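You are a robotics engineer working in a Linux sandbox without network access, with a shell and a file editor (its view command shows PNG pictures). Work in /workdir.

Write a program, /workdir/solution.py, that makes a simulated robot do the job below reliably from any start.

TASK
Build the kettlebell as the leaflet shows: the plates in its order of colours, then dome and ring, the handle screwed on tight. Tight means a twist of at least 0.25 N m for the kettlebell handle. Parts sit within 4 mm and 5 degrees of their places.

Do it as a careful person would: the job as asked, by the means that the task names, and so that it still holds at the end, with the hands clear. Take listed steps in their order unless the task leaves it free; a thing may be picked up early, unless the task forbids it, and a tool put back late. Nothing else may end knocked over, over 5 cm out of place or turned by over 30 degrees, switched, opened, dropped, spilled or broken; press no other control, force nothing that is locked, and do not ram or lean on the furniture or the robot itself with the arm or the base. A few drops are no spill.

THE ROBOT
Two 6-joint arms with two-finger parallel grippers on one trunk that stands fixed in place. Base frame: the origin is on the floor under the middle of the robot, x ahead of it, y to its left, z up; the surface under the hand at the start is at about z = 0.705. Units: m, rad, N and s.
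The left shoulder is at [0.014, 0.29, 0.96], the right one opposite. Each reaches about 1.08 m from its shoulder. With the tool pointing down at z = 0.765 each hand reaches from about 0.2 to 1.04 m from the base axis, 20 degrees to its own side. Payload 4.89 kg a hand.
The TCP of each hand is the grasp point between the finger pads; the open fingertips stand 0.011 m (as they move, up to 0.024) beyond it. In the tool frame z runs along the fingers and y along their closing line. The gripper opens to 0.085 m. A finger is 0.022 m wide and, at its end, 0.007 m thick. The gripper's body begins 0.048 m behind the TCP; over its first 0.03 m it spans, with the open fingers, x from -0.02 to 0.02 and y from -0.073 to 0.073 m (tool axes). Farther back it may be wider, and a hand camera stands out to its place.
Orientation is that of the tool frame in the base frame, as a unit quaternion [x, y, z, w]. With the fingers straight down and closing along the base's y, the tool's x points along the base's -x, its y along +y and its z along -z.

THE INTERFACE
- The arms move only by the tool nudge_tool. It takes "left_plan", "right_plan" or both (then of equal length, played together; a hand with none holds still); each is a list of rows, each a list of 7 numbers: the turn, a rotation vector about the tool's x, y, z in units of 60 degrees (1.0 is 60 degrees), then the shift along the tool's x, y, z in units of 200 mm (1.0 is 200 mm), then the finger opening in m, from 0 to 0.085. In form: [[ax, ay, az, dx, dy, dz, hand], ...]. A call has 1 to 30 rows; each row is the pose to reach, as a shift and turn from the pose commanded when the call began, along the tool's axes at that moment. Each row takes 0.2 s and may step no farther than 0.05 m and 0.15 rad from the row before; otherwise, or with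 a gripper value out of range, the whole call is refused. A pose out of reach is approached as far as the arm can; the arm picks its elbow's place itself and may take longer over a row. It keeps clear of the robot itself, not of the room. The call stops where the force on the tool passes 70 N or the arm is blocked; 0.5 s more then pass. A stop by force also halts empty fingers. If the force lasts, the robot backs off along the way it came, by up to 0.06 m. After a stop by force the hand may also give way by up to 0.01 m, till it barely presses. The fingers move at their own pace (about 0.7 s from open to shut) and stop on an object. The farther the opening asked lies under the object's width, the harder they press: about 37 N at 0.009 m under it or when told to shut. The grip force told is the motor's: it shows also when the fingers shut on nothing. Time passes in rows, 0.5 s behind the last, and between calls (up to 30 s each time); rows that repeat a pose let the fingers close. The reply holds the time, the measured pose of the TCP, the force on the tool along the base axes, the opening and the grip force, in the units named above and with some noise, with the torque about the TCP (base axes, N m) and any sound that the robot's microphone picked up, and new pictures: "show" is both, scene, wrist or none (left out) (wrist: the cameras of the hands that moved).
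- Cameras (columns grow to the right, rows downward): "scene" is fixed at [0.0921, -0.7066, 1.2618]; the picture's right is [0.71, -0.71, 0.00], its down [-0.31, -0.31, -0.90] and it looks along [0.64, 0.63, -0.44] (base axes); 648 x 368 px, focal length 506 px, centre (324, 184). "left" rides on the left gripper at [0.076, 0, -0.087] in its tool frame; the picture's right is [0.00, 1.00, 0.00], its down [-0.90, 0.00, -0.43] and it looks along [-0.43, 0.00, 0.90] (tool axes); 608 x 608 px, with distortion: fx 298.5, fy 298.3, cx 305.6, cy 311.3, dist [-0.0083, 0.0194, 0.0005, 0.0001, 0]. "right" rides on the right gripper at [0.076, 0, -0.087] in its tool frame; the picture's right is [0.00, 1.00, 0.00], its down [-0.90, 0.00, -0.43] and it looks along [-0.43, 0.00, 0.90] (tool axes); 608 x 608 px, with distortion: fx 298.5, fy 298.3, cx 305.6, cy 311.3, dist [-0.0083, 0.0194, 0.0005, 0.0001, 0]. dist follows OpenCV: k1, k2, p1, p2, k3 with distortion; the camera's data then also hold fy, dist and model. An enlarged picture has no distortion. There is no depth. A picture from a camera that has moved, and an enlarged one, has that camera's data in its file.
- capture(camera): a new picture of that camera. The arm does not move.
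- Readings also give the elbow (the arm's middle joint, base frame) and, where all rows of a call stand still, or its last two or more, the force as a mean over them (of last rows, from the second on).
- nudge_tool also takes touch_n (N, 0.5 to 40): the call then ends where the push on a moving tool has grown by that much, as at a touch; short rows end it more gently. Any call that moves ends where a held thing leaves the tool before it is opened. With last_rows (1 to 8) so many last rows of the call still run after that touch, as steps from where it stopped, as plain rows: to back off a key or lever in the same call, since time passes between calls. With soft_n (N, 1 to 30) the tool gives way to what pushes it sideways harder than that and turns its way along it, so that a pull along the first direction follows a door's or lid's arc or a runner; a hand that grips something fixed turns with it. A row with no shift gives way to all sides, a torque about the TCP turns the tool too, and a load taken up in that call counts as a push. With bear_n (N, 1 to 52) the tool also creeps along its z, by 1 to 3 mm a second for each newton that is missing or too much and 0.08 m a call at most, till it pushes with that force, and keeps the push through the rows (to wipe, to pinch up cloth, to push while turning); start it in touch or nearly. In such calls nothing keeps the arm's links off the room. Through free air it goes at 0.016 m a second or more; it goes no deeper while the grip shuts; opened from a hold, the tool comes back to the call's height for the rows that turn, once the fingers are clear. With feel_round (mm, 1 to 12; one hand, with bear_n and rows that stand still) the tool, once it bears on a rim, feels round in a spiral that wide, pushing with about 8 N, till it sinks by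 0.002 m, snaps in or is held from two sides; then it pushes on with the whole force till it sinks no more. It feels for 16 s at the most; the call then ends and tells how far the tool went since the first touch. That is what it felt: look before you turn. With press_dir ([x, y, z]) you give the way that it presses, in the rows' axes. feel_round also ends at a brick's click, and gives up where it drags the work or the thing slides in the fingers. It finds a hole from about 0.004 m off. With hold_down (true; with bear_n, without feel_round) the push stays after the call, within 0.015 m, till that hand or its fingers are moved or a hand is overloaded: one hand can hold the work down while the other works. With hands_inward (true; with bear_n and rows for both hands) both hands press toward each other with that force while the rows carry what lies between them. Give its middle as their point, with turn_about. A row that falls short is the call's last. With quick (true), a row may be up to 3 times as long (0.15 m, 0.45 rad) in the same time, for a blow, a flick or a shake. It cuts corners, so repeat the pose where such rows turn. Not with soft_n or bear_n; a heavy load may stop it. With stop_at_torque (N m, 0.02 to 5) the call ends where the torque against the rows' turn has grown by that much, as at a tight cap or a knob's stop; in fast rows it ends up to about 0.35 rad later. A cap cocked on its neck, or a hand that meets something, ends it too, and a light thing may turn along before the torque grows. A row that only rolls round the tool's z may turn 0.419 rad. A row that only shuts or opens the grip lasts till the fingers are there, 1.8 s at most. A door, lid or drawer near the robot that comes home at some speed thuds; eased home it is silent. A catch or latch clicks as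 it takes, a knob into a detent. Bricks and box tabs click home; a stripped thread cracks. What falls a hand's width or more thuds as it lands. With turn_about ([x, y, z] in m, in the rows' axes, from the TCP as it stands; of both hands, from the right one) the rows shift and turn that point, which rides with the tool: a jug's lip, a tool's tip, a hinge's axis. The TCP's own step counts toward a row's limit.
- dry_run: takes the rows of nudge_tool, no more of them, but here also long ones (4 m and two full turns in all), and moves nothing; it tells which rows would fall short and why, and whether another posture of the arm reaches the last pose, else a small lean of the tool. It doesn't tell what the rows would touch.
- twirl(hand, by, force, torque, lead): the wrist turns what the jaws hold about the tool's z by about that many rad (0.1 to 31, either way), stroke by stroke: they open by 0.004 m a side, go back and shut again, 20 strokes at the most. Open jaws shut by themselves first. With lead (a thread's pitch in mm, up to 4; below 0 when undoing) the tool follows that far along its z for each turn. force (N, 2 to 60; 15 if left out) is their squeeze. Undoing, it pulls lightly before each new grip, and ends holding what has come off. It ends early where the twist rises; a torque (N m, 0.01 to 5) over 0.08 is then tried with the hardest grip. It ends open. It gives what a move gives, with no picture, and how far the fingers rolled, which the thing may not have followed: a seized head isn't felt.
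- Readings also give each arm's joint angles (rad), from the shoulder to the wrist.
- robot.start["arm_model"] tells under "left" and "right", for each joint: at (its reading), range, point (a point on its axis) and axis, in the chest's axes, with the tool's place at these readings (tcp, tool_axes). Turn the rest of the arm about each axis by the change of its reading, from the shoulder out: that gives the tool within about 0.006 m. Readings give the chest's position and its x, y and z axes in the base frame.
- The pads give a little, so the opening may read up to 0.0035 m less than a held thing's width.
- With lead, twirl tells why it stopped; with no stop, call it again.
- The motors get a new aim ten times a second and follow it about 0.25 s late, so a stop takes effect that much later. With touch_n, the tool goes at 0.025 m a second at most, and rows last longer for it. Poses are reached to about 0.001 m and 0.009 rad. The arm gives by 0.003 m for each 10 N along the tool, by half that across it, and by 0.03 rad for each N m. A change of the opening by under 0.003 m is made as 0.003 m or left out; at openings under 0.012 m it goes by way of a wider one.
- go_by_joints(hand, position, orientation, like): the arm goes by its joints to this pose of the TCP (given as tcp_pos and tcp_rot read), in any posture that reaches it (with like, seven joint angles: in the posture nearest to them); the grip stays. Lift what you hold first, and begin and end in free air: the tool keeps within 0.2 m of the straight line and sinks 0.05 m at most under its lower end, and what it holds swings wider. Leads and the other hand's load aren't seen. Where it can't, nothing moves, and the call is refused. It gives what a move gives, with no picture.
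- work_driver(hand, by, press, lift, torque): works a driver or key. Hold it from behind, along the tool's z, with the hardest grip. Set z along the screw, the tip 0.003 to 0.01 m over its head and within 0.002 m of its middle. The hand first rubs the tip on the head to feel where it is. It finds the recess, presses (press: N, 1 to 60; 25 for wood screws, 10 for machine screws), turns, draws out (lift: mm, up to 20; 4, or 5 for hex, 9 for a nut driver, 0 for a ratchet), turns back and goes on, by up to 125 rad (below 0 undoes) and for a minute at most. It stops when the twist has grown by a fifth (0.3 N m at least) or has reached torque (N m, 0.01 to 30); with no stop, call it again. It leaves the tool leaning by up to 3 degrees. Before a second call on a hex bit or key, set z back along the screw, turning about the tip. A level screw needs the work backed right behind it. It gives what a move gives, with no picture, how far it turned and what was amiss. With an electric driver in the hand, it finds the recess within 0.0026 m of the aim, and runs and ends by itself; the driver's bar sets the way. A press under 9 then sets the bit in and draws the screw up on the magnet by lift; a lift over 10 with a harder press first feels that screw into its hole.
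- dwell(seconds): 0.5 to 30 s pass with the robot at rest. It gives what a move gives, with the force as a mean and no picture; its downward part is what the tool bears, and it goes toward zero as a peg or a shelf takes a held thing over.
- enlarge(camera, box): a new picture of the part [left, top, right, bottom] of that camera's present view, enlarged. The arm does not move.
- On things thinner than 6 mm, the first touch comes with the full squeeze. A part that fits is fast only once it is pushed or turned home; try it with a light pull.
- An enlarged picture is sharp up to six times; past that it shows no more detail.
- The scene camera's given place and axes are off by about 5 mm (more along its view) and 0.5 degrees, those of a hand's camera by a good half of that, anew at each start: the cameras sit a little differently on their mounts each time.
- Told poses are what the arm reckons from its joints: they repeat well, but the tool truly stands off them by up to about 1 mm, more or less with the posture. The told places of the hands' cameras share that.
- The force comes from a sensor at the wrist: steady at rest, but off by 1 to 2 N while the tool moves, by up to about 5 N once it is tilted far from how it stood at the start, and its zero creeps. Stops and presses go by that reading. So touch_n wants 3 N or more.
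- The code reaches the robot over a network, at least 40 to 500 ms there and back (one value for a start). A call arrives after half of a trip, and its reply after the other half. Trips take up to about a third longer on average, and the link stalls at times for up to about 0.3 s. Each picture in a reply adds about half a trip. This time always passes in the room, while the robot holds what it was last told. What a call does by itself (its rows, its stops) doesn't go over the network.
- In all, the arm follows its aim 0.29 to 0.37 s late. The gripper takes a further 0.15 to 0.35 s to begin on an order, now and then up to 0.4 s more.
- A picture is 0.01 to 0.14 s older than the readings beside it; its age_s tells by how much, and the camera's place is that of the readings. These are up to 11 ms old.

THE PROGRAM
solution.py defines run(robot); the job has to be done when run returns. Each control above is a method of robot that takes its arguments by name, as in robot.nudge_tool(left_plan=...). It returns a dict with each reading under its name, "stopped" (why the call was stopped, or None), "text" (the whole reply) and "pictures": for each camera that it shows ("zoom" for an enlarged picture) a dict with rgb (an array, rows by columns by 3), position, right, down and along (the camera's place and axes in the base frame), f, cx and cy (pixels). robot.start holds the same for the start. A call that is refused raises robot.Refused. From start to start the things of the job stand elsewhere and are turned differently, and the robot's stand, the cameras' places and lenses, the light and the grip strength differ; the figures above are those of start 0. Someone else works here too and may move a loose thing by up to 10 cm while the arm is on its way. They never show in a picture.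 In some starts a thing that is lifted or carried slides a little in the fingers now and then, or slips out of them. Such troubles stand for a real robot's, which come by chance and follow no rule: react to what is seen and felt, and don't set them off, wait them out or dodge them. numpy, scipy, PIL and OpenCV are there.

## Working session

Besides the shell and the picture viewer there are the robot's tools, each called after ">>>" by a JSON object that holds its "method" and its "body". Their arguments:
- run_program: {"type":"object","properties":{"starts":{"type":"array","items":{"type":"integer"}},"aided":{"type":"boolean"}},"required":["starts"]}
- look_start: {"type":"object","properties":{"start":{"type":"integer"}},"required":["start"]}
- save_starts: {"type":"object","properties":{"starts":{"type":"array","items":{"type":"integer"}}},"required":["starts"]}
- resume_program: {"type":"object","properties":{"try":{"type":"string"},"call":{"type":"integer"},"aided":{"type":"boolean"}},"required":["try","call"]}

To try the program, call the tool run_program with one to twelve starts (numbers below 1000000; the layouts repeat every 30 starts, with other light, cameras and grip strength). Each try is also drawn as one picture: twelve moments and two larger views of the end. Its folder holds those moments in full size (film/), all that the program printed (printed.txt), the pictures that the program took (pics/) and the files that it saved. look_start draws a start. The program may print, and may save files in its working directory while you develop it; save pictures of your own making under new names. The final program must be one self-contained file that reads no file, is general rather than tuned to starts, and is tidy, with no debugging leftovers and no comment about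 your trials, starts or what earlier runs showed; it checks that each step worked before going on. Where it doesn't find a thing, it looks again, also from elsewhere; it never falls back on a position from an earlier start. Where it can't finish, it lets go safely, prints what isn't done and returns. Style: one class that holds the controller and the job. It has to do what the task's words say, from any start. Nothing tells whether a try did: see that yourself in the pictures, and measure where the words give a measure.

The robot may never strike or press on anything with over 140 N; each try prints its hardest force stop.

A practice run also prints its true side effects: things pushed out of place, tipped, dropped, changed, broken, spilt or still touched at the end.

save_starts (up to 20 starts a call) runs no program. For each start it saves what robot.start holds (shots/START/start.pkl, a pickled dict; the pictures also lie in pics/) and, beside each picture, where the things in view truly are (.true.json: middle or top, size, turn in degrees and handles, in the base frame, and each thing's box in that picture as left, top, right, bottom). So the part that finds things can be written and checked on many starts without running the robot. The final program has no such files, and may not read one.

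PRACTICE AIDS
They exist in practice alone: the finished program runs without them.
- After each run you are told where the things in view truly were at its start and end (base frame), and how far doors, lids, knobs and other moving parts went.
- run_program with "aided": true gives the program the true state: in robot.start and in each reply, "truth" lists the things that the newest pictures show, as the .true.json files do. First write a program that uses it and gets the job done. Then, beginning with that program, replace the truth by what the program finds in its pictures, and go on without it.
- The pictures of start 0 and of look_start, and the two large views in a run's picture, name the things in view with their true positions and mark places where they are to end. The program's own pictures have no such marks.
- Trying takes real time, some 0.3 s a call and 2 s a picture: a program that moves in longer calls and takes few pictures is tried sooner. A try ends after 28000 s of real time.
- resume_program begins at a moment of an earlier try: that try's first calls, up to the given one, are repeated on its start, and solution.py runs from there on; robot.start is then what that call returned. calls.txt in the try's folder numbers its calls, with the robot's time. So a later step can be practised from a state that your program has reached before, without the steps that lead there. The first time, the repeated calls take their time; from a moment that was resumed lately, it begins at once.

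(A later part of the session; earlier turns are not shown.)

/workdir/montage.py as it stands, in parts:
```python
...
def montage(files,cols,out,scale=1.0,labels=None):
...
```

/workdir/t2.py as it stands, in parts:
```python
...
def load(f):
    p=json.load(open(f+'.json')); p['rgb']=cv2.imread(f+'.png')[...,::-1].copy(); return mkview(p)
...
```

View /workdir/tmp/a.png

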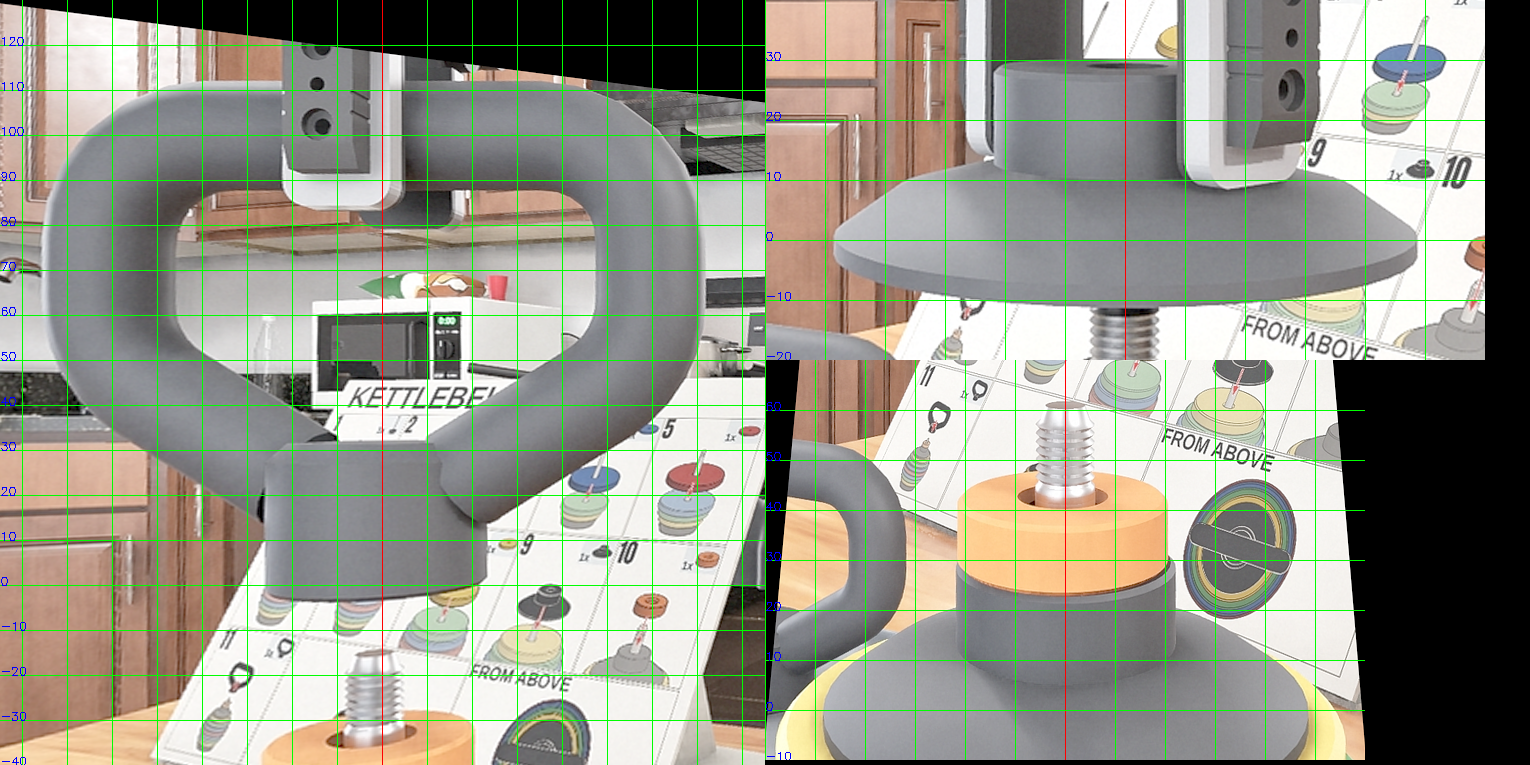

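```bash
cd /workdir && ls -la && cat base.py && cat vis.py
```

```text
total 72
drwxr-xr-x  7 agent agent 4096 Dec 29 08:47 .
drwxr-xr-x 22 root  root  4096 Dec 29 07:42 ..
-rw-r--r--  1 agent agent 4145 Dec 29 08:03 base.py
-rw-r--r--  1 agent agent 2326 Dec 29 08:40 e1.py
-rw-r--r--  1 agent agent  785 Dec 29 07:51 montage.py
drwxr-xr-x  2 agent agent 4096 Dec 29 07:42 pics
drwxr-xr-x 15 agent agent 4096 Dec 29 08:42 runs
drwxr-xr-x 32 agent agent 4096 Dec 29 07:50 shots
-rw-r--r--  1 agent agent  603 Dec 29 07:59 show.py
-rw-r--r--  1 agent agent 6471 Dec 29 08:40 solution.py
drwxr-xr-x  3 agent agent 4096 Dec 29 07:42 start0
-rw-r--r--  1 agent agent 2161 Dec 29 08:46 t1.py
-rw-r--r--  1 agent agent 1276 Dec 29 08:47 t2.py
drwxr-xr-x  2 agent agent 4096 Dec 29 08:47 tmp
-rw-r--r--  1 agent agent 6082 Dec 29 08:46 vis.py
import numpy as np, cv2, json
from scipy.spatial.transform import Rotation as Rot
from scipy.optimize import least_squares
np.set_printoptions(precision=4,suppress=True,linewidth=160)
def unit(v):
    v=np.asarray(v,float); return v/np.linalg.norm(v)
def frame(z,x):
    z=unit(z); x=unit(np.asarray(x,float)-z*np.dot(x,z)); return np.column_stack([x,np.cross(z,x),z])
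def hdir(a): return np.array([np.cos(a),np.sin(a),0.])
UP=np.array([0,0,1.])
def down(yaw=0.): return frame(-UP,-hdir(yaw))
class B:
    def __init__(s,robot):
        s.r=robot; s.st=dict(robot.start); s.grip={h:s.st[h+'_opening'] for h in('left','right')}
        s.grip={h:min(v,0.085) for h,v in s.grip.items()}
        s.truth=robot.start.get('truth',[])
    def up(s,r):
        s.st.update(r); return r
    def pose(s,h): return np.array(s.st[h+'_tcp_pos']),Rot.from_quat(s.st[h+'_tcp_rot']).as_matrix()
    def rows(s,h,way,step,turn,op):
        p0,R0=s.pose(h); p,R=p0,R0; out=[]
        for q,Q in way:
            q=p if q is None else np.asarray(q,float); Q=R if Q is None else Q
            w=Rot.from_matrix(R.T@Q).as_rotvec()
            n=max(1,int(np.ceil(max(np.linalg.norm(q-p)/step,np.linalg.norm(w)/turn))))
            for k in range(1,n+1):
                out.append((p+(q-p)*k/n,R@Rot.from_rotvec(w*k/n).as_matrix()))
            p,R=q,Q
        return out
    def path(s,h,way,op=None,step=0.04,turn=0.13,hold=0,show='none',**kw):
        if op is not None: s.grip[h]=op
        P=s.rows(h,way,step,turn,op); P+= [P[-1]]*hold
        p0,R0=s.pose(h)
        while P:
            c,P=P[:30],P[30:]
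            plan=[[*(Rot.from_matrix(R0.T@R).as_rotvec()/(np.pi/3)),*(R0.T@(p-p0)/0.2),s.grip[h]] for p,R in c]
            plan=[[float(v) for v in r] for r in plan]
            r=s.up(s.r.nudge_tool(**{h+'_plan':plan},show=show if not P else 'none',**kw))
            p0,R0=c[-1]
            if r['stopped']: break
        return r
    def move(s,h,p=None,R=None,**kw): return s.path(h,[(p,R)],**kw)
    def shift(s,h,d,**kw): return s.move(h,s.pose(h)[0]+np.array(d),**kw)
    def setgrip(s,h,op,n=1,**kw):
        s.grip[h]=op
        return s.up(s.r.nudge_tool(**{h+'_plan':[[0,0,0,0,0,0,op]]*n},show='none',**kw))
    def log(s,h,tag=''):
        p,R=s.pose(h); st=s.st
        print(f"[{st['clock']:.1f}] {tag} {h} p",p,'z',R[:,2],'y',R[:,1],'F',np.array(st[h+'_force']),'M',np.array(st[h+'_moment']),'op',st[h+'_opening'],st[h+'_gripper_force'],'q',np.array(st[h+'_joint angles']),'STOP' if st['stopped'] else '',st['stopped'] or '')
        ex=[l for l in st['text'].split('\n') if not l.startswith(('left_','right_','clock','chest')) and 'joints allow' not in l]
        if ex: print('    >>',' | '.join(ex))
    def T(s,name): return [t for t in s.truth if name in t['name']]
    def cap(s,c):
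        r=s.r.capture(camera=c); s.lasttruth=r.get('truth'); return r['pictures'][c]
    def zoom(s,pic,c,pt,half):
        u,v=proj(pic,pt); h,w=pic['rgb'].shape[:2]
        box=[max(0,u-half),max(0,v-half),min(w,u+half),min(h,v+half)]
        return s.r.enlarge(camera=c,box=[int(round(b)) for b in box])['pictures']['zoom']
    def fk(s,h,q):
        m=s.r.start['arm_model'][h] if not hasattr(s,'model') else s.model[h]
        R=np.eye(3); t=np.array([0,0,0.96])
        for a,pt,ax,v in zip(m['at'],m['point'],m['axis'],q):
            if not any(ax): continue
            Q=Rot.from_rotvec(unit(ax)*(v-a)).as_matrix(); pt=np.array(pt)
            t=t+R@(pt-Q@pt); R=R@Q
        return t+R@np.array(m['tcp']),R@np.array(m['tool_axes']).T
    def joints(s,h,p,R,like):
        return s.up(s.r.go_by_joints(hand=h,position=[float(v) for v in p],orientation=[float(v) for v in Rot.from_matrix(R).as_quat()],like=[float(v) for v in like]))
def proj(pic,P):
    d=np.asarray(P,float)-np.array(pic['position']); x,y,z=d@np.array(pic['right']),d@np.array(pic['down']),d@np.array(pic['along'])
    x=x/z;y=y/z
    if 'dist' in pic:
        k1,k2,p1,p2,k3=pic['dist']; r=x*x+y*y; g=1+k1*r+k2*r*r+k3*r**3
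        x,y=x*g+2*p1*x*y+p2*(r+2*x*x),y*g+p1*(r+2*y*y)+2*p2*x*y
    return np.stack([pic['f']*x+pic['cx'],pic.get('fy',pic['f'])*y+pic['cy']],-1)
import numpy as np, cv2
from scipy.spatial.transform import Rotation
from scipy.optimize import least_squares
from scipy.ndimage import gaussian_filter1d, map_coordinates
np.set_printoptions(precision=4,suppress=True,linewidth=160)
def turn(v): return Rotation.from_rotvec(v).as_matrix()
def lathe(*profile):
    a=np.linspace(0,2*np.pi,72,endpoint=False)
    return np.vstack([np.column_stack([r*np.cos(a),r*np.sin(a),np.full_like(a,z)]) for r,z in profile])
def mkview(pic,mount=np.zeros(6)):
    v=dict(pic); A=np.column_stack([pic['right'],pic['down'],pic['along']])
    v['eye']=np.asarray(pic['position'])+A@mount[:3]; v['axes']=A@turn(mount[3:]); return v
def project(view,P):
    c=(P-view['eye'])@view['axes']; z=np.maximum(c[...,2],0.01); x,y=c[...,0]/z,c[...,1]/z
    if 'dist' in view:
        k1,k2,p1,p2,k3=view['dist']; r=x*x+y*y; g=1+r*(k1+r*(k2+r*k3))
        x,y=x*g+2*p1*x*y+p2*(r+2*x*x),y*g+p1*(r+2*y*y)+2*p2*x*y
    return np.stack([view['f']*x+view['cx'],view.get('fy',view['f'])*y+view['cy']],-1)
def plate(r): return lathe((r-0.0015,-0.008),(r,-0.0065),(r,0.0065),(r-0.0015,0.008))
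RAD={0.111:'yellow',0.127:'green',0.139:'blue',0.145:'red'}
HUES={'yellow':(51,13),'green':(126,40),'blue':(-146,30),'red':(3,13),'orange':(31,22)}
def field(view,kind):
    key='field_'+kind
    if key not in view:
        im=cv2.GaussianBlur(view['rgb'].astype(np.float32),(0,0),0.7)*view.get('gains',1)
        top=im.max(2)+8
        if kind=='dark': f=-np.log(top)
        elif kind=='pale': f=np.log(im.min(2)+8)
        else:
            r,g,b=np.moveaxis(im,2,0); x,y=r-(g+b)/2,(g-b)*0.866
            hue,width=HUES[kind]; off=(np.degrees(np.arctan2(y,x))-hue+180)%360-180
            f=np.minimum(np.hypot(x,y)/top/0.4,1.2)*np.exp(-(off/width)**2)
        view[key]=f.astype(np.float32)
    return view[key]
def sample(image,uv):
    return map_coordinates(image,[uv[...,1],uv[...,0]],order=1,cval=np.nan)
def outline(view,cloud,R,t,count=90):
    uv=project(view,cloud@R.T+t)
    hull=cv2.convexHull(uv.astype(np.float32),returnPoints=False)[:,0]; hull=np.append(hull,hull[0])
    side=np.diff(uv[hull],axis=0); length=np.linalg.norm(side,axis=1)+1e-9; run=np.append(0,np.cumsum(length))
    at=(np.arange(count)+0.5)/count*run[-1]; k=np.searchsorted(run,at)-1; part=((at-run[k])/length[k])[:,None]
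    points=cloud[hull[k]]*(1-part)+cloud[hull[k+1]]*part
    normals=side[k][:,::-1]*[1,-1]/length[k,None]
    if np.sum(normals*(uv[hull[k]]-uv.mean(0)))<0: normals=-normals
    return points,normals
def scale(view,t): return view['f']/max((t-view['eye'])@view['axes'][:,2],0.01)
def edges(view,kind,cloud,R,t,reach,sign=1):
    points,normals=outline(view,cloud,R,t); uv=project(view,points@R.T+t); px=scale(view,t)
    span=max(reach*px,2.5); steps=np.arange(-span-4,span+4,0.5)
    profile=sign*sample(field(view,kind),uv[:,None]+normals[:,None]*steps[:,None])
    seen=np.isfinite(profile).all(1); profile=np.nan_to_num(profile)
    blur=max(1.0,0.0002*px)
    drop=-gaussian_filter1d(profile,2*blur,axis=1,order=1,mode='nearest')*2*blur*2.5
    k=np.argmax(np.where(abs(steps)<=span,drop*(1-0.4*(steps/span)**2),-9),axis=1); i=np.arange(len(k))
    a,b,c=drop[i,k-1],drop[i,k],drop[i,k+1]
    shift=steps[k]+0.5*np.clip(0.5*(a-c)/np.minimum(a-2*b+c,-1e-6),-1,1)
    return dict(view=view,points=points,normals=normals,uv=uv+normals*shift[:,None],weight=np.clip(b/0.2,0,1)*seen*(b>0.04),px=px,seen=seen)
def misfit(e,R,t,view=None):
    return np.sum((project(view or e['view'],e['points']@R.T+t)-e['uv'])*e['normals'],1)/e['px']
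def fit(sights,place,guess,spread,reach,fine=0.0015):
    guess=np.asarray(guess,float); spread=np.asarray(spread,float); x=guess.copy()
    for r in np.geomspace(reach,fine,4):
        found=[edges(v,kind,cloud,*place(x),r,*rest) for v,kind,cloud,*rest in sights]; tol=r/5
        def cost(x):
            R,t=place(x); d=np.concatenate([misfit(e,R,t)/tol for e in found]); w=np.concatenate([e['weight'] for e in found])
            return np.append(np.sqrt(w*np.log1p(d*d))*np.sign(d),(x-guess)/spread)
        x=least_squares(cost,x,x_scale=spread,max_nfev=25).x
    R,t=place(x)
    good=np.concatenate([(abs(misfit(e,R,t))<max(fine/2,0.8/e['px']))*e['weight'] for e in found])
    return x,good.mean(),found
def search(view,kind,cloud,z,box,yaws=(0,),band=0.004,base=np.eye(3),keep=4):
    hits=[]; tile=0.1; g=np.arange(-tile/2,tile/2,band); grid=np.array([(a,b,0) for a in g for b in g])
    image=field(view,kind)
    for x in np.arange(box[0]+tile/2,box[1]+tile/2,tile):
        for y in np.arange(box[2]+tile/2,box[3]+tile/2,tile):
            t=np.array([x,y,z]); best=None
            for yaw in yaws:
                R=turn([0,0,yaw])@base; points,normals=outline(view,cloud,R,t,32)
                uv=project(view,(points@R.T+t)+grid[:,None]); d=normals*band*scale(view,t)
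                score=np.nan_to_num(np.clip(sample(image,uv-d)-sample(image,uv+d),-0.1,0.35)).mean(1)/0.35
                k=np.argmax(score)
                if best is None or score[k]>best[0]: best=(score[k],t+grid[k],yaw)
            hits.append(best)
    return sorted(hits,key=lambda h:-h[0])[:keep]
def upright(z): return lambda x:(turn([0,0,x[2]]) if len(x)>2 else np.eye(3),np.array([x[0],x[1],z]))
def draw(found,R,t,name=None):
    out=[]
    for e in found:
        im=e['view']['rgb'][...,::-1].copy(); im=cv2.resize(im,None,fx=2,fy=2,interpolation=cv2.INTER_CUBIC)
        uv=project(e['view'],e['points']@R.T+t)
        for p,q,w in zip(uv,e['uv'],e['weight']):
            cv2.circle(im,tuple(np.round(p*2+0.5).astype(int).tolist()),1,(0,255,0),-1)
            if w>0: cv2.circle(im,tuple(np.round(q*2+0.5).astype(int).tolist()),1,(255,0,255),-1)
        lo=np.maximum((uv.min(0)*2-30).astype(int),0); hi=(uv.max(0)*2+30).astype(int)
        c=im[lo[1]:hi[1],lo[0]:hi[0]]; s=400/max(c.shape[:2]); out.append(cv2.resize(c,None,fx=s,fy=s,interpolation=cv2.INTER_AREA if s<1 else cv2.INTER_CUBIC))
    return out
def gains(pic):
    g=np.median(pic['rgb'][580:600,270:340].reshape(-1,3),0)+4; return (g.mean()/g).astype(np.float32)
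```

```bash
cd /workdir && cat e1.py && cat t1.py && cat montage.py show.py && ls runs && nproc && free -g
```

```text
import pickle
EYE=np.array([0.076,0,-0.087])
def aim(eye,target,xdir,off=np.radians(15)):
    A=frame(np.asarray(target)-eye,xdir); R=A@Rot.from_rotvec([0,off,0]).as_matrix()
    return np.asarray(eye)-R@EYE,R
def run(robot):
    s=B(robot); D=[]; T={}
    def note(tr):
        for t in tr or []: T[(t['name'],tuple(np.round(t['centre'],2)))]=t
    note(s.truth)
    def shot(h,tag,pt=None,half=None):
        pic=s.cap(h); note(s.lasttruth); D.append((tag,h,pic,s.pose(h),s.lasttruth))
        if pt is not None:
            for q,hf in zip(pt,half): D.append((tag+'z',h,s.zoom(pic,h,q,hf),s.pose(h),None))
    def G(n): return [t for k,t in T.items() if n in k[0]]
    def Z(p,z): return np.array([p[0],p[1],z])
    s.move('left',*aim(np.array([0.58,0.22,1.22]),[0.76,0.22,0.705],[-1,0,0]),hold=2); s.log('left'); shot('left','survey')
    s.move('right',*aim(np.array([0.58,-0.25,1.22]),[0.76,-0.25,0.705],[-1,0,0]),hold=2); s.log('right'); shot('right','survey')
    foot=np.array(G('foot')[0]['centre']); pl=sorted(G('weight plate'),key=lambda t:-t['centre'][1])
    R=frame([1,0,0],[0,0,1])
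    s.move('right',[0.48,-0.40,1.08],down(0))
    s.joints('right',[0.55,-0.3,1.0],R,[0,0,0,2.0,0.4,-1.57,0.0]); s.log('right')
    if np.hypot(foot[0]-0.06,foot[1]-0.42)<0.87:
        for a in (-np.pi/2,0,np.pi/2):
            s.path('left',[(Z(foot,1.0),down(a)),(Z(foot,0.95),down(a))],hold=2); s.log('left'); shot('left','cal',[Z(foot,0.9),Z(foot,0.727)],[50,65])
        s.move('left',Z(foot,1.02)+[0,0.076,0],down(np.pi/2),hold=2); s.log('left'); shot('left','over',[Z(foot,0.9)],[55])
    for n,z in (('dome',0.80),('ring',0.78),('kettlebell handle',0.90)):
        t=G(n)[0]; c=t['centre']; Dn=down(np.radians(t['yaw']) if 'handle' in n else 0)
        s.path('left',[(Z(c,0.93),Dn),(Z(c,z),Dn)],hold=2); s.log('left'); shot('left',n); s.move('left',Z(c,0.93))
    s.move('right',[foot[0]-0.17,foot[1],0.84],R,hold=2,op=0.05); shot('right','foot',[Z(foot,0.727)],[90])
    a=np.radians(pl[0]['yaw']+90); pit=np.radians(10); R=frame(hdir(a)*np.cos(pit)-UP*np.sin(pit),UP)
    for i in (1,4,6):
        c=np.array(pl[i]['centre']); s.path('right',[(c-R[:,2]*0.16,R),(c-R[:,2]*0.125,R)],hold=2,op=0.025); s.log('right'); shot('right',f'plate{i}'); s.move('right',c-R[:,2]*0.16)
    pickle.dump((D,T),open('data.pkl','wb'))
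exec(open('/workdir/vis.py').read())
import pickle,time
from montage import montage
FOOT=lathe((0.044,0),(0.052,0.0205),(0.0505,0.022)); TIP=lathe((0.006,0.190),(0.00375,0.195))
ims=[]
for st in (2,9,11,18,24,27):
    D,T=pickle.load(open(f'runs/010_start{st}/data.pkl','rb'))
    G={'left':gains(D[0][2]),'right':gains(D[1][2])}
    def V(k,m=np.zeros(6)):
        v=mkview(D[k][2],m); v['gains']=G[D[k][1]]; return v
    foot=np.array([t for t in T.values() if 'foot' in t['name']][0]['centre'][:2])
    t0=time.time(); hits=search(V(0),'dark',FOOT,0.705,(0.5,1.0,-0.25,0.35)); 
    print(st,foot,[(round(h[0],2),h[1][:2].round(3).tolist()) for h in hits],round(time.time()-t0,2))
    obs=[];s=''
    for k,kind,cl in [(0,'dark',FOOT),(4,'dark',FOOT),(7,'dark',FOOT),(10,'dark',FOOT),(12,'dark',FOOT),(3,'pale',TIP),(6,'pale',TIP),(9,'pale',TIP),(12,'pale',TIP)]:
        if kind=='pale' and k!=12: cl=lathe((0.006,0.180),(0.006,0.190),(0.00375,0.195))
        x,q,f=fit([(V(k),kind,cl)],lambda x:(np.eye(3),x),[*foot,0.705],[0.01,0.01,0.003],0.007 if kind=='dark' else 0.005,0.0012 if kind=='dark' else 0.0008)
        s+=f'{((x-[*foot,0.705])*1000).round(1)} {q:.2f} '; obs.append((k,f[0]))
        if st in(9,18) and k in(0,4,12,3): ims+=draw(f,np.eye(3),x)
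    print('  ',s)
    def cost(x):
        d=np.concatenate([misfit(e,np.eye(3),np.array([x[6],x[7],0.705+x[9]])  ,mkview(e['view'],x[:6]))/0.0004 for k,e in obs]); w=np.concatenate([e['weight'] for k,e in obs])
        return np.concatenate([np.sqrt(w*np.log1p(d*d))*np.sign(d)*0.3,x[:3]/0.003,x[3:6]/0.005,[x[8],x[9]/0.0005]])
    r=least_squares(cost,[0]*6+[*foot,0,0],x_scale=0.001); x=r.x
    print('   mount',(x[:6]*1000).round(1),'foot err',((x[6:8]-foot)*1000).round(1),round(x[9]*1000,1),[round(np.median(abs(misfit(e,np.eye(3),np.array([x[6],x[7],0.705+x[9]]),mkview(e['view'],x[:6]))))*1000,2) for k,e in obs])
    pickle.dump(x,open(f'tmp/mount{st}.pkl','wb'))
    x,q,f=fit([(V(17),'dark',FOOT)],lambda x:(np.eye(3),x),[*foot,0.705],[0.01,0.01,0.003],0.007); print('   right',((x-[*foot,0.705])*1000).round(1),q)
    if st in(9,18): ims+=draw(f,np.eye(3),x)
montage(ims,4,'tmp/a.png')
import sys,cv2,numpy as np
def montage(files,cols,out,scale=1.0,labels=None):
    ims=[cv2.imread(f) if isinstance(f,str) else f for f in files]
    ims=[cv2.resize(i,None,fx=scale,fy=scale,interpolation=cv2.INTER_AREA if scale<1 else cv2.INTER_CUBIC) for i in ims]
    h=max(i.shape[0] for i in ims);w=max(i.shape[1] for i in ims)
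    rows=(len(ims)+cols-1)//cols
    M=np.zeros((rows*h,cols*w,3),np.uint8)
    for k,i in enumerate(ims):
        r,c=divmod(k,cols);M[r*h:r*h+i.shape[0],c*w:c*w+i.shape[1]]=i
        if labels: cv2.putText(M,str(labels[k]),(c*w+4,r*h+18),0,0.6,(0,255,255),2)
    cv2.imwrite(out,M)
if __name__=='__main__':
    out=sys.argv[1];cols=int(sys.argv[2]);sc=float(sys.argv[3]);fs=sys.argv[4:]
    montage(fs,cols,out,sc,[f.split('/')[-1][:-4] for f in fs])
import sys,glob
from montage import *
run=sorted(glob.glob(f'runs/{sys.argv[1]}*'))[-1]
f=[x for x in sorted(glob.glob(run+'/pics/*.png'),key=lambda x:int(x.split('/')[-1].split('_')[0])) if '/000_' not in x]
sc=float(sys.argv[2]) if len(sys.argv)>2 else 0.6
if len(sys.argv)>3:
    a=sys.argv[3]
    if ':' in a:
        lo,hi=a.split(':'); f=f[int(lo) if lo else None:int(hi) if hi else None]
    else: f=[x for x in f if str(int(x.split('/')[-1].split('_')[0])) in a.split(',')]
cols=min(len(f),int(1700/(648*sc)))
montage(f,cols,'tmp/a.png',sc,[x.split('/')[-1][:-4] for x in f]); print(run,len(f))
002_start1
004_start23
005_start3
006_start3
007_start3
008_start3
009_start3
010_start11
010_start18
010_start2
010_start24
010_start27
010_start9
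2
               total        used        free      shared  buff/cache   available
Mem:               3           0           3           0           0           3
Swap:              0           0           0
```

```bash
cd /workdir && cat > t3.py <<'E'
import pickle,cv2,numpy as np
from montage import montage
D,T=pickle.load(open('runs/010_start9/data.pkl','rb'))
ims=[D[k][2]['rgb'][...,::-1] for k in (0,1,13,14,15,18,19,20,16)]
montage(ims,3,'tmp/a.png',0.9,[D[k][0] for k in (0,1,13,14,15,18,19,20,16)])
for k,t in T.items(): print(t)
E
python3 t3.py
```

```text
{'name': 'kettlebell foot', 'centre': [0.794, 0.017, 0.802], 'size': [0.104, 0.104, 0.195], 'yaw': -97.0, 'tilt': 0, 'foot_top_z': [0.705, 0.9]}
{'name': 'weight plate', 'centre': [0.802, -0.158, 0.778], 'size': [0.139, 0.139, 0.016], 'yaw': -90.0, 'tilt': 90, 'foot_top_z': [0.709, 0.848]}
{'name': 'weight plate', 'centre': [0.802, -0.197, 0.764], 'size': [0.111, 0.111, 0.016], 'yaw': -90.0, 'tilt': 90, 'foot_top_z': [0.709, 0.82]}
{'name': 'weight plate', 'centre': [0.802, -0.236, 0.781], 'size': [0.145, 0.145, 0.016], 'yaw': -90.0, 'tilt': 90, 'foot_top_z': [0.709, 0.854]}
{'name': 'weight plate', 'centre': [0.802, -0.275, 0.772], 'size': [0.127, 0.127, 0.016], 'yaw': -90.0, 'tilt': 90, 'foot_top_z': [0.709, 0.836]}
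{'name': 'weight plate', 'centre': [0.802, -0.314, 0.764], 'size': [0.111, 0.111, 0.016], 'yaw': -90.0, 'tilt': 90, 'foot_top_z': [0.709, 0.82]}
{'name': 'weight plate', 'centre': [0.802, -0.353, 0.778], 'size': [0.139, 0.139, 0.016], 'yaw': -90.0, 'tilt': 90, 'foot_top_z': [0.709, 0.848]}
{'name': 'weight plate', 'centre': [0.802, -0.392, 0.772], 'size': [0.127, 0.127, 0.016], 'yaw': -90.0, 'tilt': 90, 'foot_top_z': [0.709, 0.836]}
{'name': 'kettlebell dome', 'centre': [0.8, 0.405, 0.724], 'size': [0.095, 0.095, 0.03], 'yaw': -100.0, 'tilt': 0, 'foot_top_z': [0.709, 0.739]}
{'name': 'lock ring', 'centre': [0.746, 0.267, 0.715], 'size': [0.042, 0.042, 0.013], 'yaw': -100.0, 'tilt': 0, 'foot_top_z': [0.709, 0.722]}
{'name': 'kettlebell handle', 'centre': [0.845, 0.28, 0.767], 'size': [0.151, 0.044, 0.116], 'yaw': -100.0, 'tilt': 0, 'foot_top_z': [0.709, 0.825]}
{'name': 'plate tray', 'centre': [0.802, -0.275, 0.725], 'size': [0.3, 0.19, 0.04], 'yaw': -90.0, 'tilt': 0, 'foot_top_z': [0.705, 0.745]}
{'name': 'handle tray', 'centre': [0.812, 0.326, 0.716], 'size': [0.3, 0.22, 0.022], 'yaw': -100.0, 'tilt': 0, 'foot_top_z': [0.705, 0.727]}
{'name': 'kettlebell leaflet', 'centre': [1.116, 0.322, 0.838], 'size': [0.42, 0.193, 0.265], 'yaw': -97.0, 'tilt': 0, 'foot_top_z': [0.705, 0.97]}
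{'name': 'coffee mill drawer', 'centre': [0.918, -0.62, 0.737], 'handles': [[0.859, -0.62, 0.742]], 'moves': 'slides', 'axis': [-1.0, 0.0, 0.0], 'now': 0.0, 'shut_open': [0.0, 0.075]}
{'name': 'coffee mill', 'centre': [0.94, -0.62, 0.788], 'size': [0.14, 0.14, 0.166], 'yaw': -90.0, 'tilt': 0, 'foot_top_z': [0.705, 0.871]}
```

View /workdir/tmp/a.png

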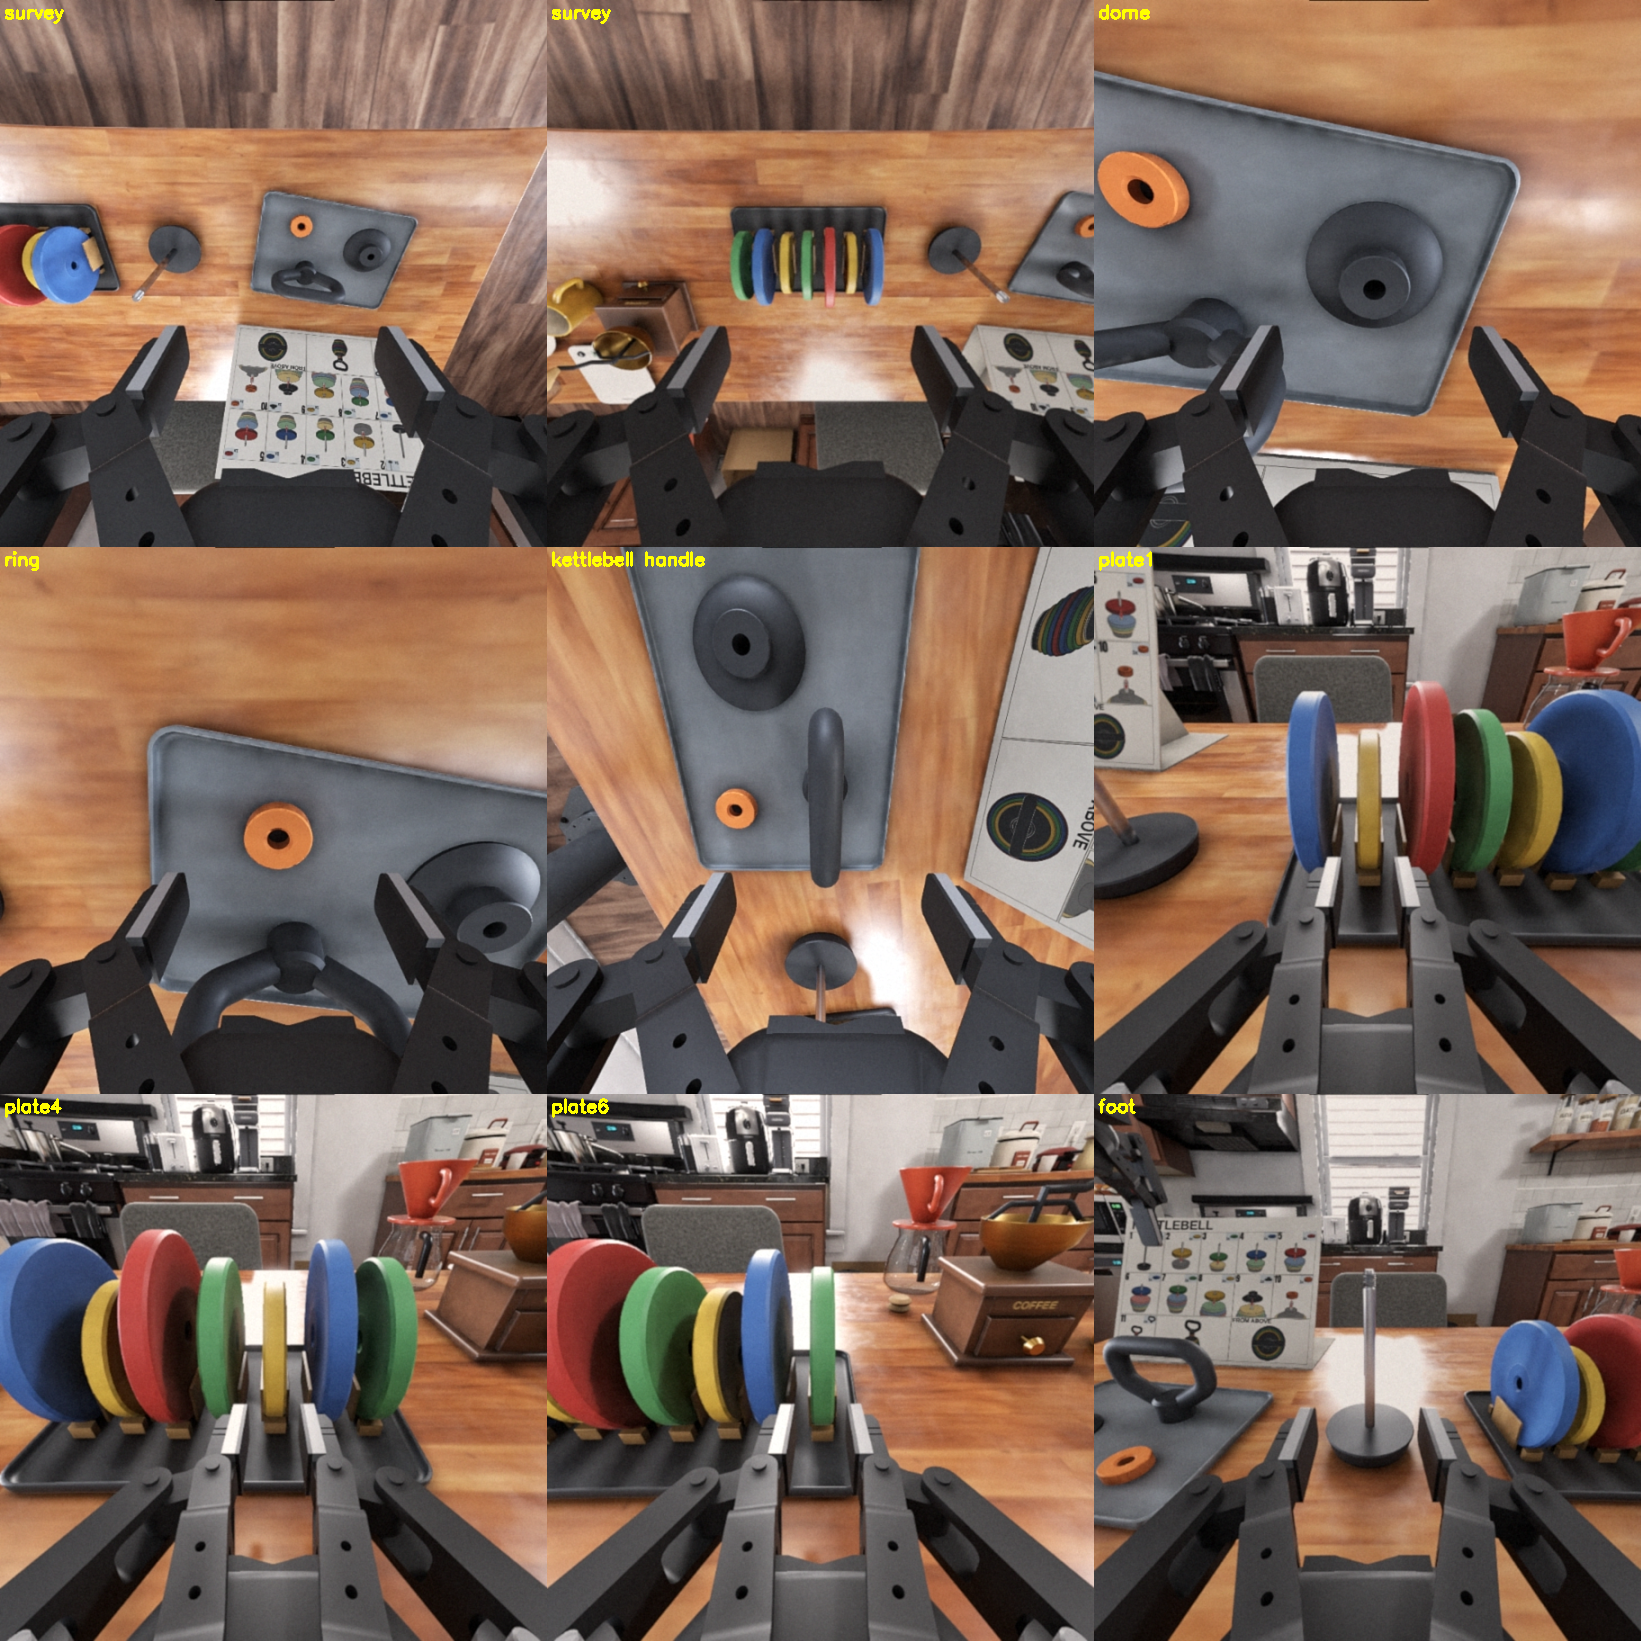

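```bash
cd /workdir && tail -12 runs/008_start3/calls.txt; echo; tail -32 runs/009_start3/calls.txt; tail -c 5000 runs/009_start3/printed.txt; ls runs/009_start3
```

```text
141 259.8 s nudge_tool
142 259.9 s capture
143 262.9 s nudge_tool
144 264.5 s nudge_tool
145 264.6 s capture
146 268.9 s nudge_tool
147 269.0 s capture
148 269.2 s capture
149 269.4 s enlarge
150 271.8 s nudge_tool
151 271.9 s capture
152 272.0 s enlarge

165 313.9 s nudge_tool
166 317.8 s nudge_tool
167 317.9 s capture
168 319.9 s nudge_tool
169 326.4 s nudge_tool
170 328.1 s nudge_tool
171 332.0 s nudge_tool
172 332.1 s capture
173 334.1 s nudge_tool
174 340.6 s nudge_tool
175 342.3 s nudge_tool
176 346.2 s nudge_tool
177 346.3 s capture
178 348.1 s nudge_tool
179 354.8 s nudge_tool
180 355.7 s nudge_tool
181 358.4 s nudge_tool
182 358.5 s capture
183 359.9 s nudge_tool
184 361.2 s nudge_tool
185 362.5 s nudge_tool
186 363.8 s nudge_tool
187 365.1 s nudge_tool
188 366.5 s nudge_tool
189 367.8 s nudge_tool
190 369.1 s nudge_tool
191 369.2 s capture
192 369.3 s capture
193 369.5 s enlarge
194 371.5 s nudge_tool
195 372.6 s nudge_tool
196 372.7 s capture
5 21.8 q [ 0.295  0.511  0.     1.321  1.833  1.574 -2.597]  
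    [('foot', [0.678, 0.093, 0.802], -94.0, 0), ('dome', [0.678, 0.093, 0.854], -72.0, 0), ('ring', [0.677, 0.093, 0.875], -72.0, 0), ('ndle', [0.678, 0.093, 0.945], -166.0, 0), ('tray', [0.758, 0.433, 0.716], -72.0, 0)]
[313.9] regrip left p [0.6785 0.0932 0.9854] z [-0.0002  0.002  -1.    ] y [-0.2462  0.9692  0.002 ] F [ 0.2 -0.7  0.1] M [-0.02 -0.01 -0.03] op 0.0235 21.6 q [0.293 0.513 0.    1.323 1.834 1.573 0.543]  
[317.8] turn left p [0.6782 0.0929 0.9845] z [ 0.002   0.0002 -1.    ] y [ 0.2462 -0.9692  0.0002] F [-1.4  0.   8.7] M [0.09 0.1  0.01] op 0.0235 21.5 q [ 0.293  0.513  0.     1.326  1.84   1.573 -2.597]  
    [('foot', [0.678, 0.093, 0.802], -94.0, 0), ('dome', [0.678, 0.093, 0.854], -72.0, 0), ('ring', [0.677, 0.093, 0.875], -73.0, 0), ('ndle', [0.678, 0.093, 0.944], 14.0, 0), ('tray', [0.758, 0.433, 0.716], -72.0, 0)]
[328.1] regrip left p [0.6784 0.0932 0.9815] z [-0.0042  0.0015 -1.    ] y [-0.2481  0.9687  0.0025] F [0.  0.5 0.4] M [ 0.08  0.07 -0.03] op 0.0231 21.8 q [0.293 0.517 0.    1.326 1.84  1.571 0.545]  
[332.0] turn left p [0.6785 0.093  0.9809] z [ 0.002   0.0002 -1.    ] y [ 0.2462 -0.9692  0.0002] F [-0.7  0.6  8.1] M [0.06 0.12 0.02] op 0.0231 21.6 q [ 0.293  0.515  0.     1.333  1.848  1.571 -2.597]  
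    [('foot', [0.678, 0.093, 0.802], -94.0, 0), ('dome', [0.678, 0.093, 0.854], -72.0, 0), ('ring', [0.677, 0.093, 0.875], -73.0, 0), ('ndle', [0.678, 0.093, 0.943], -166.0, 0), ('tray', [0.758, 0.433, 0.716], -72.0, 0)]
[342.3] regrip left p [0.6781 0.093  0.9783] z [-0.0042  0.0015 -1.    ] y [-0.2461  0.9692  0.0025] F [0.1 0.1 1. ] M [ 0.02  0.06 -0.01] op 0.0231 21.8 q [0.293 0.518 0.    1.332 1.847 1.571 0.541]  
[346.2] turn left p [0.6785 0.0932 0.9776] z [ 0.002   0.0003 -1.    ] y [ 0.2519 -0.9677  0.0003] F [-0.7  0.   9.2] M [ 0.19 -0.08  0.04] op 0.0231 21.8 q [ 0.293  0.518  0.     1.339  1.857  1.573 -2.594]  
    [('foot', [0.678, 0.093, 0.802], -94.0, 0), ('dome', [0.678, 0.093, 0.854], -72.0, 0), ('ring', [0.677, 0.093, 0.875], -73.0, 0), ('ndle', [0.678, 0.093, 0.942], 15.0, 0), ('tray', [0.758, 0.433, 0.716], -72.0, 0)]
[355.7] regrip left p [0.6785 0.0934 1.0021] z [ 0.0198  0.0025 -0.9998] y [-0.2519  0.9678 -0.0025] F [-6.7  1.9 55. ] M [ 0.32  0.08 -0.04] op 0.0881 13.7 q [0.295 0.497 0.    1.312 1.826 1.58  0.552]  
[358.4] turn left p [0.6775 0.0927 1.0194] z [ 0.0004 -0.0056 -1.    ] y [ 0.9902  0.1396 -0.0004] F [ 0.7 -0.2  4.8] M [ 0.08  0.15 -0.01] op 0.0231 1.9 q [ 0.293  0.492  0.     1.269  1.763  1.566 -1.138] STOP stopped in row 11 (left hand): the held thing left the tool; the commanded pose is now the measured one
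    >> stopped in row 11 (left hand): the held thing left the tool; the commanded pose is now the measured one
    [('foot', [0.678, 0.093, 0.802], -94.0, 0), ('dome', [0.678, 0.093, 0.854], -72.0, 0), ('ring', [0.678, 0.093, 0.875], -73.0, 0), ('ndle', [0.678, 0.093, 0.942], 3.0, 0)]
[359.9] tight left p [0.6798 0.0931 1.0193] z [-0.0012 -0.0043 -1.    ] y [ 0.9959  0.0905 -0.0016] F [ 3.   0.5 10.5] M [ 0.01 -0.08  0.02] op 0.0 11.9 q [ 0.291  0.496  0.     1.262  1.758  1.566 -1.189]  
[361.2] tight left p [0.6797 0.093  1.0193] z [-0.0014 -0.0043 -1.    ] y [ 0.9998  0.0198 -0.0015] F [ 3.   0.5 10. ] M [ 0.02 -0.09  0.02] op 0.0 12.5 q [ 0.291  0.497  0.     1.26   1.756  1.566 -1.258]  
[362.5] tight left p [0.6797 0.0929 1.0193] z [-0.0001 -0.0057 -1.    ] y [ 0.9992 -0.0396  0.0001] F [ 3.1  0.3 10.6] M [ 0.04 -0.06  0.04] op 0.0 11.9 q [ 0.291  0.496  0.     1.262  1.758  1.566 -1.318]  
[363.8] tight left p [0.6796 0.0928 1.0193] z [-0.0001 -0.0028 -1.    ] y [ 0.9954 -0.0961  0.0001] F [ 2.9  0.8 10.5] M [ 0.02 -0.13  0.01] op 0.0 12.0 q [ 0.291  0.496  0.     1.262  1.758  1.567 -1.375]  
[365.1] tight left p [0.6795 0.0928 1.0193] z [ 0.0022 -0.0087 -1.    ] y [ 0.9879 -0.1551  0.0035] F [ 2.8  0.2 10.2] M [ 0.07 -0.09  0.02] op 0.0 11.6 q [ 0.291  0.494  0.     1.267  1.765  1.566 -1.435]  
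[366.5] tight left p [0.6794 0.0926 1.0193] z [ 0.0025 -0.0031 -1.    ] y [ 0.9769 -0.2137  0.0031] F [ 2.9  0.4 10.4] M [ 0.01 -0.05  0.  ] op 0.0 12.1 q [ 0.293  0.494  0.     1.265  1.763  1.569 -1.492]  
[367.8] tight left p [0.6794 0.0926 1.0193] z [ 0.0036 -0.0048 -1.    ] y [ 0.962  -0.2731  0.0048] F [ 1.6 -1.6 10. ] M [-0.01 -0.06  0.04] op 0.0 12.3 q [ 0.291  0.494  0.     1.265  1.765  1.567 -1.555]  
[369.1] tight left p [0.6794 0.0926 1.0192] z [ 0.0002 -0.0072 -1.    ] y [ 0.9439 -0.3302  0.0026] F [ 1.6 -2.  10.1] M [-0.02 -0.05  0.03] op 0.0 12.1 q [ 0.291  0.494  0.     1.264  1.761  1.564 -1.618]  
    [('foot', [0.678, 0.093, 0.802], -94.0, 0), ('dome', [0.678, 0.093, 0.854], -72.0, 0), ('ring', [0.678, 0.093, 0.875], -73.0, 0), ('ndle', [0.678, 0.093, 0.942], -22.0, 0)]
    [('foot', [0.678, 0.093, 0.802], -94.0, 0), ('dome', [0.678, 0.093, 0.854], -72.0, 0), ('ring', [0.678, 0.093, 0.875], -73.0, 0), ('ndle', [0.678, 0.093, 0.942], -22.0, 0)]
calls.txt
film
film.png
pics
printed.txt
solution.py
```

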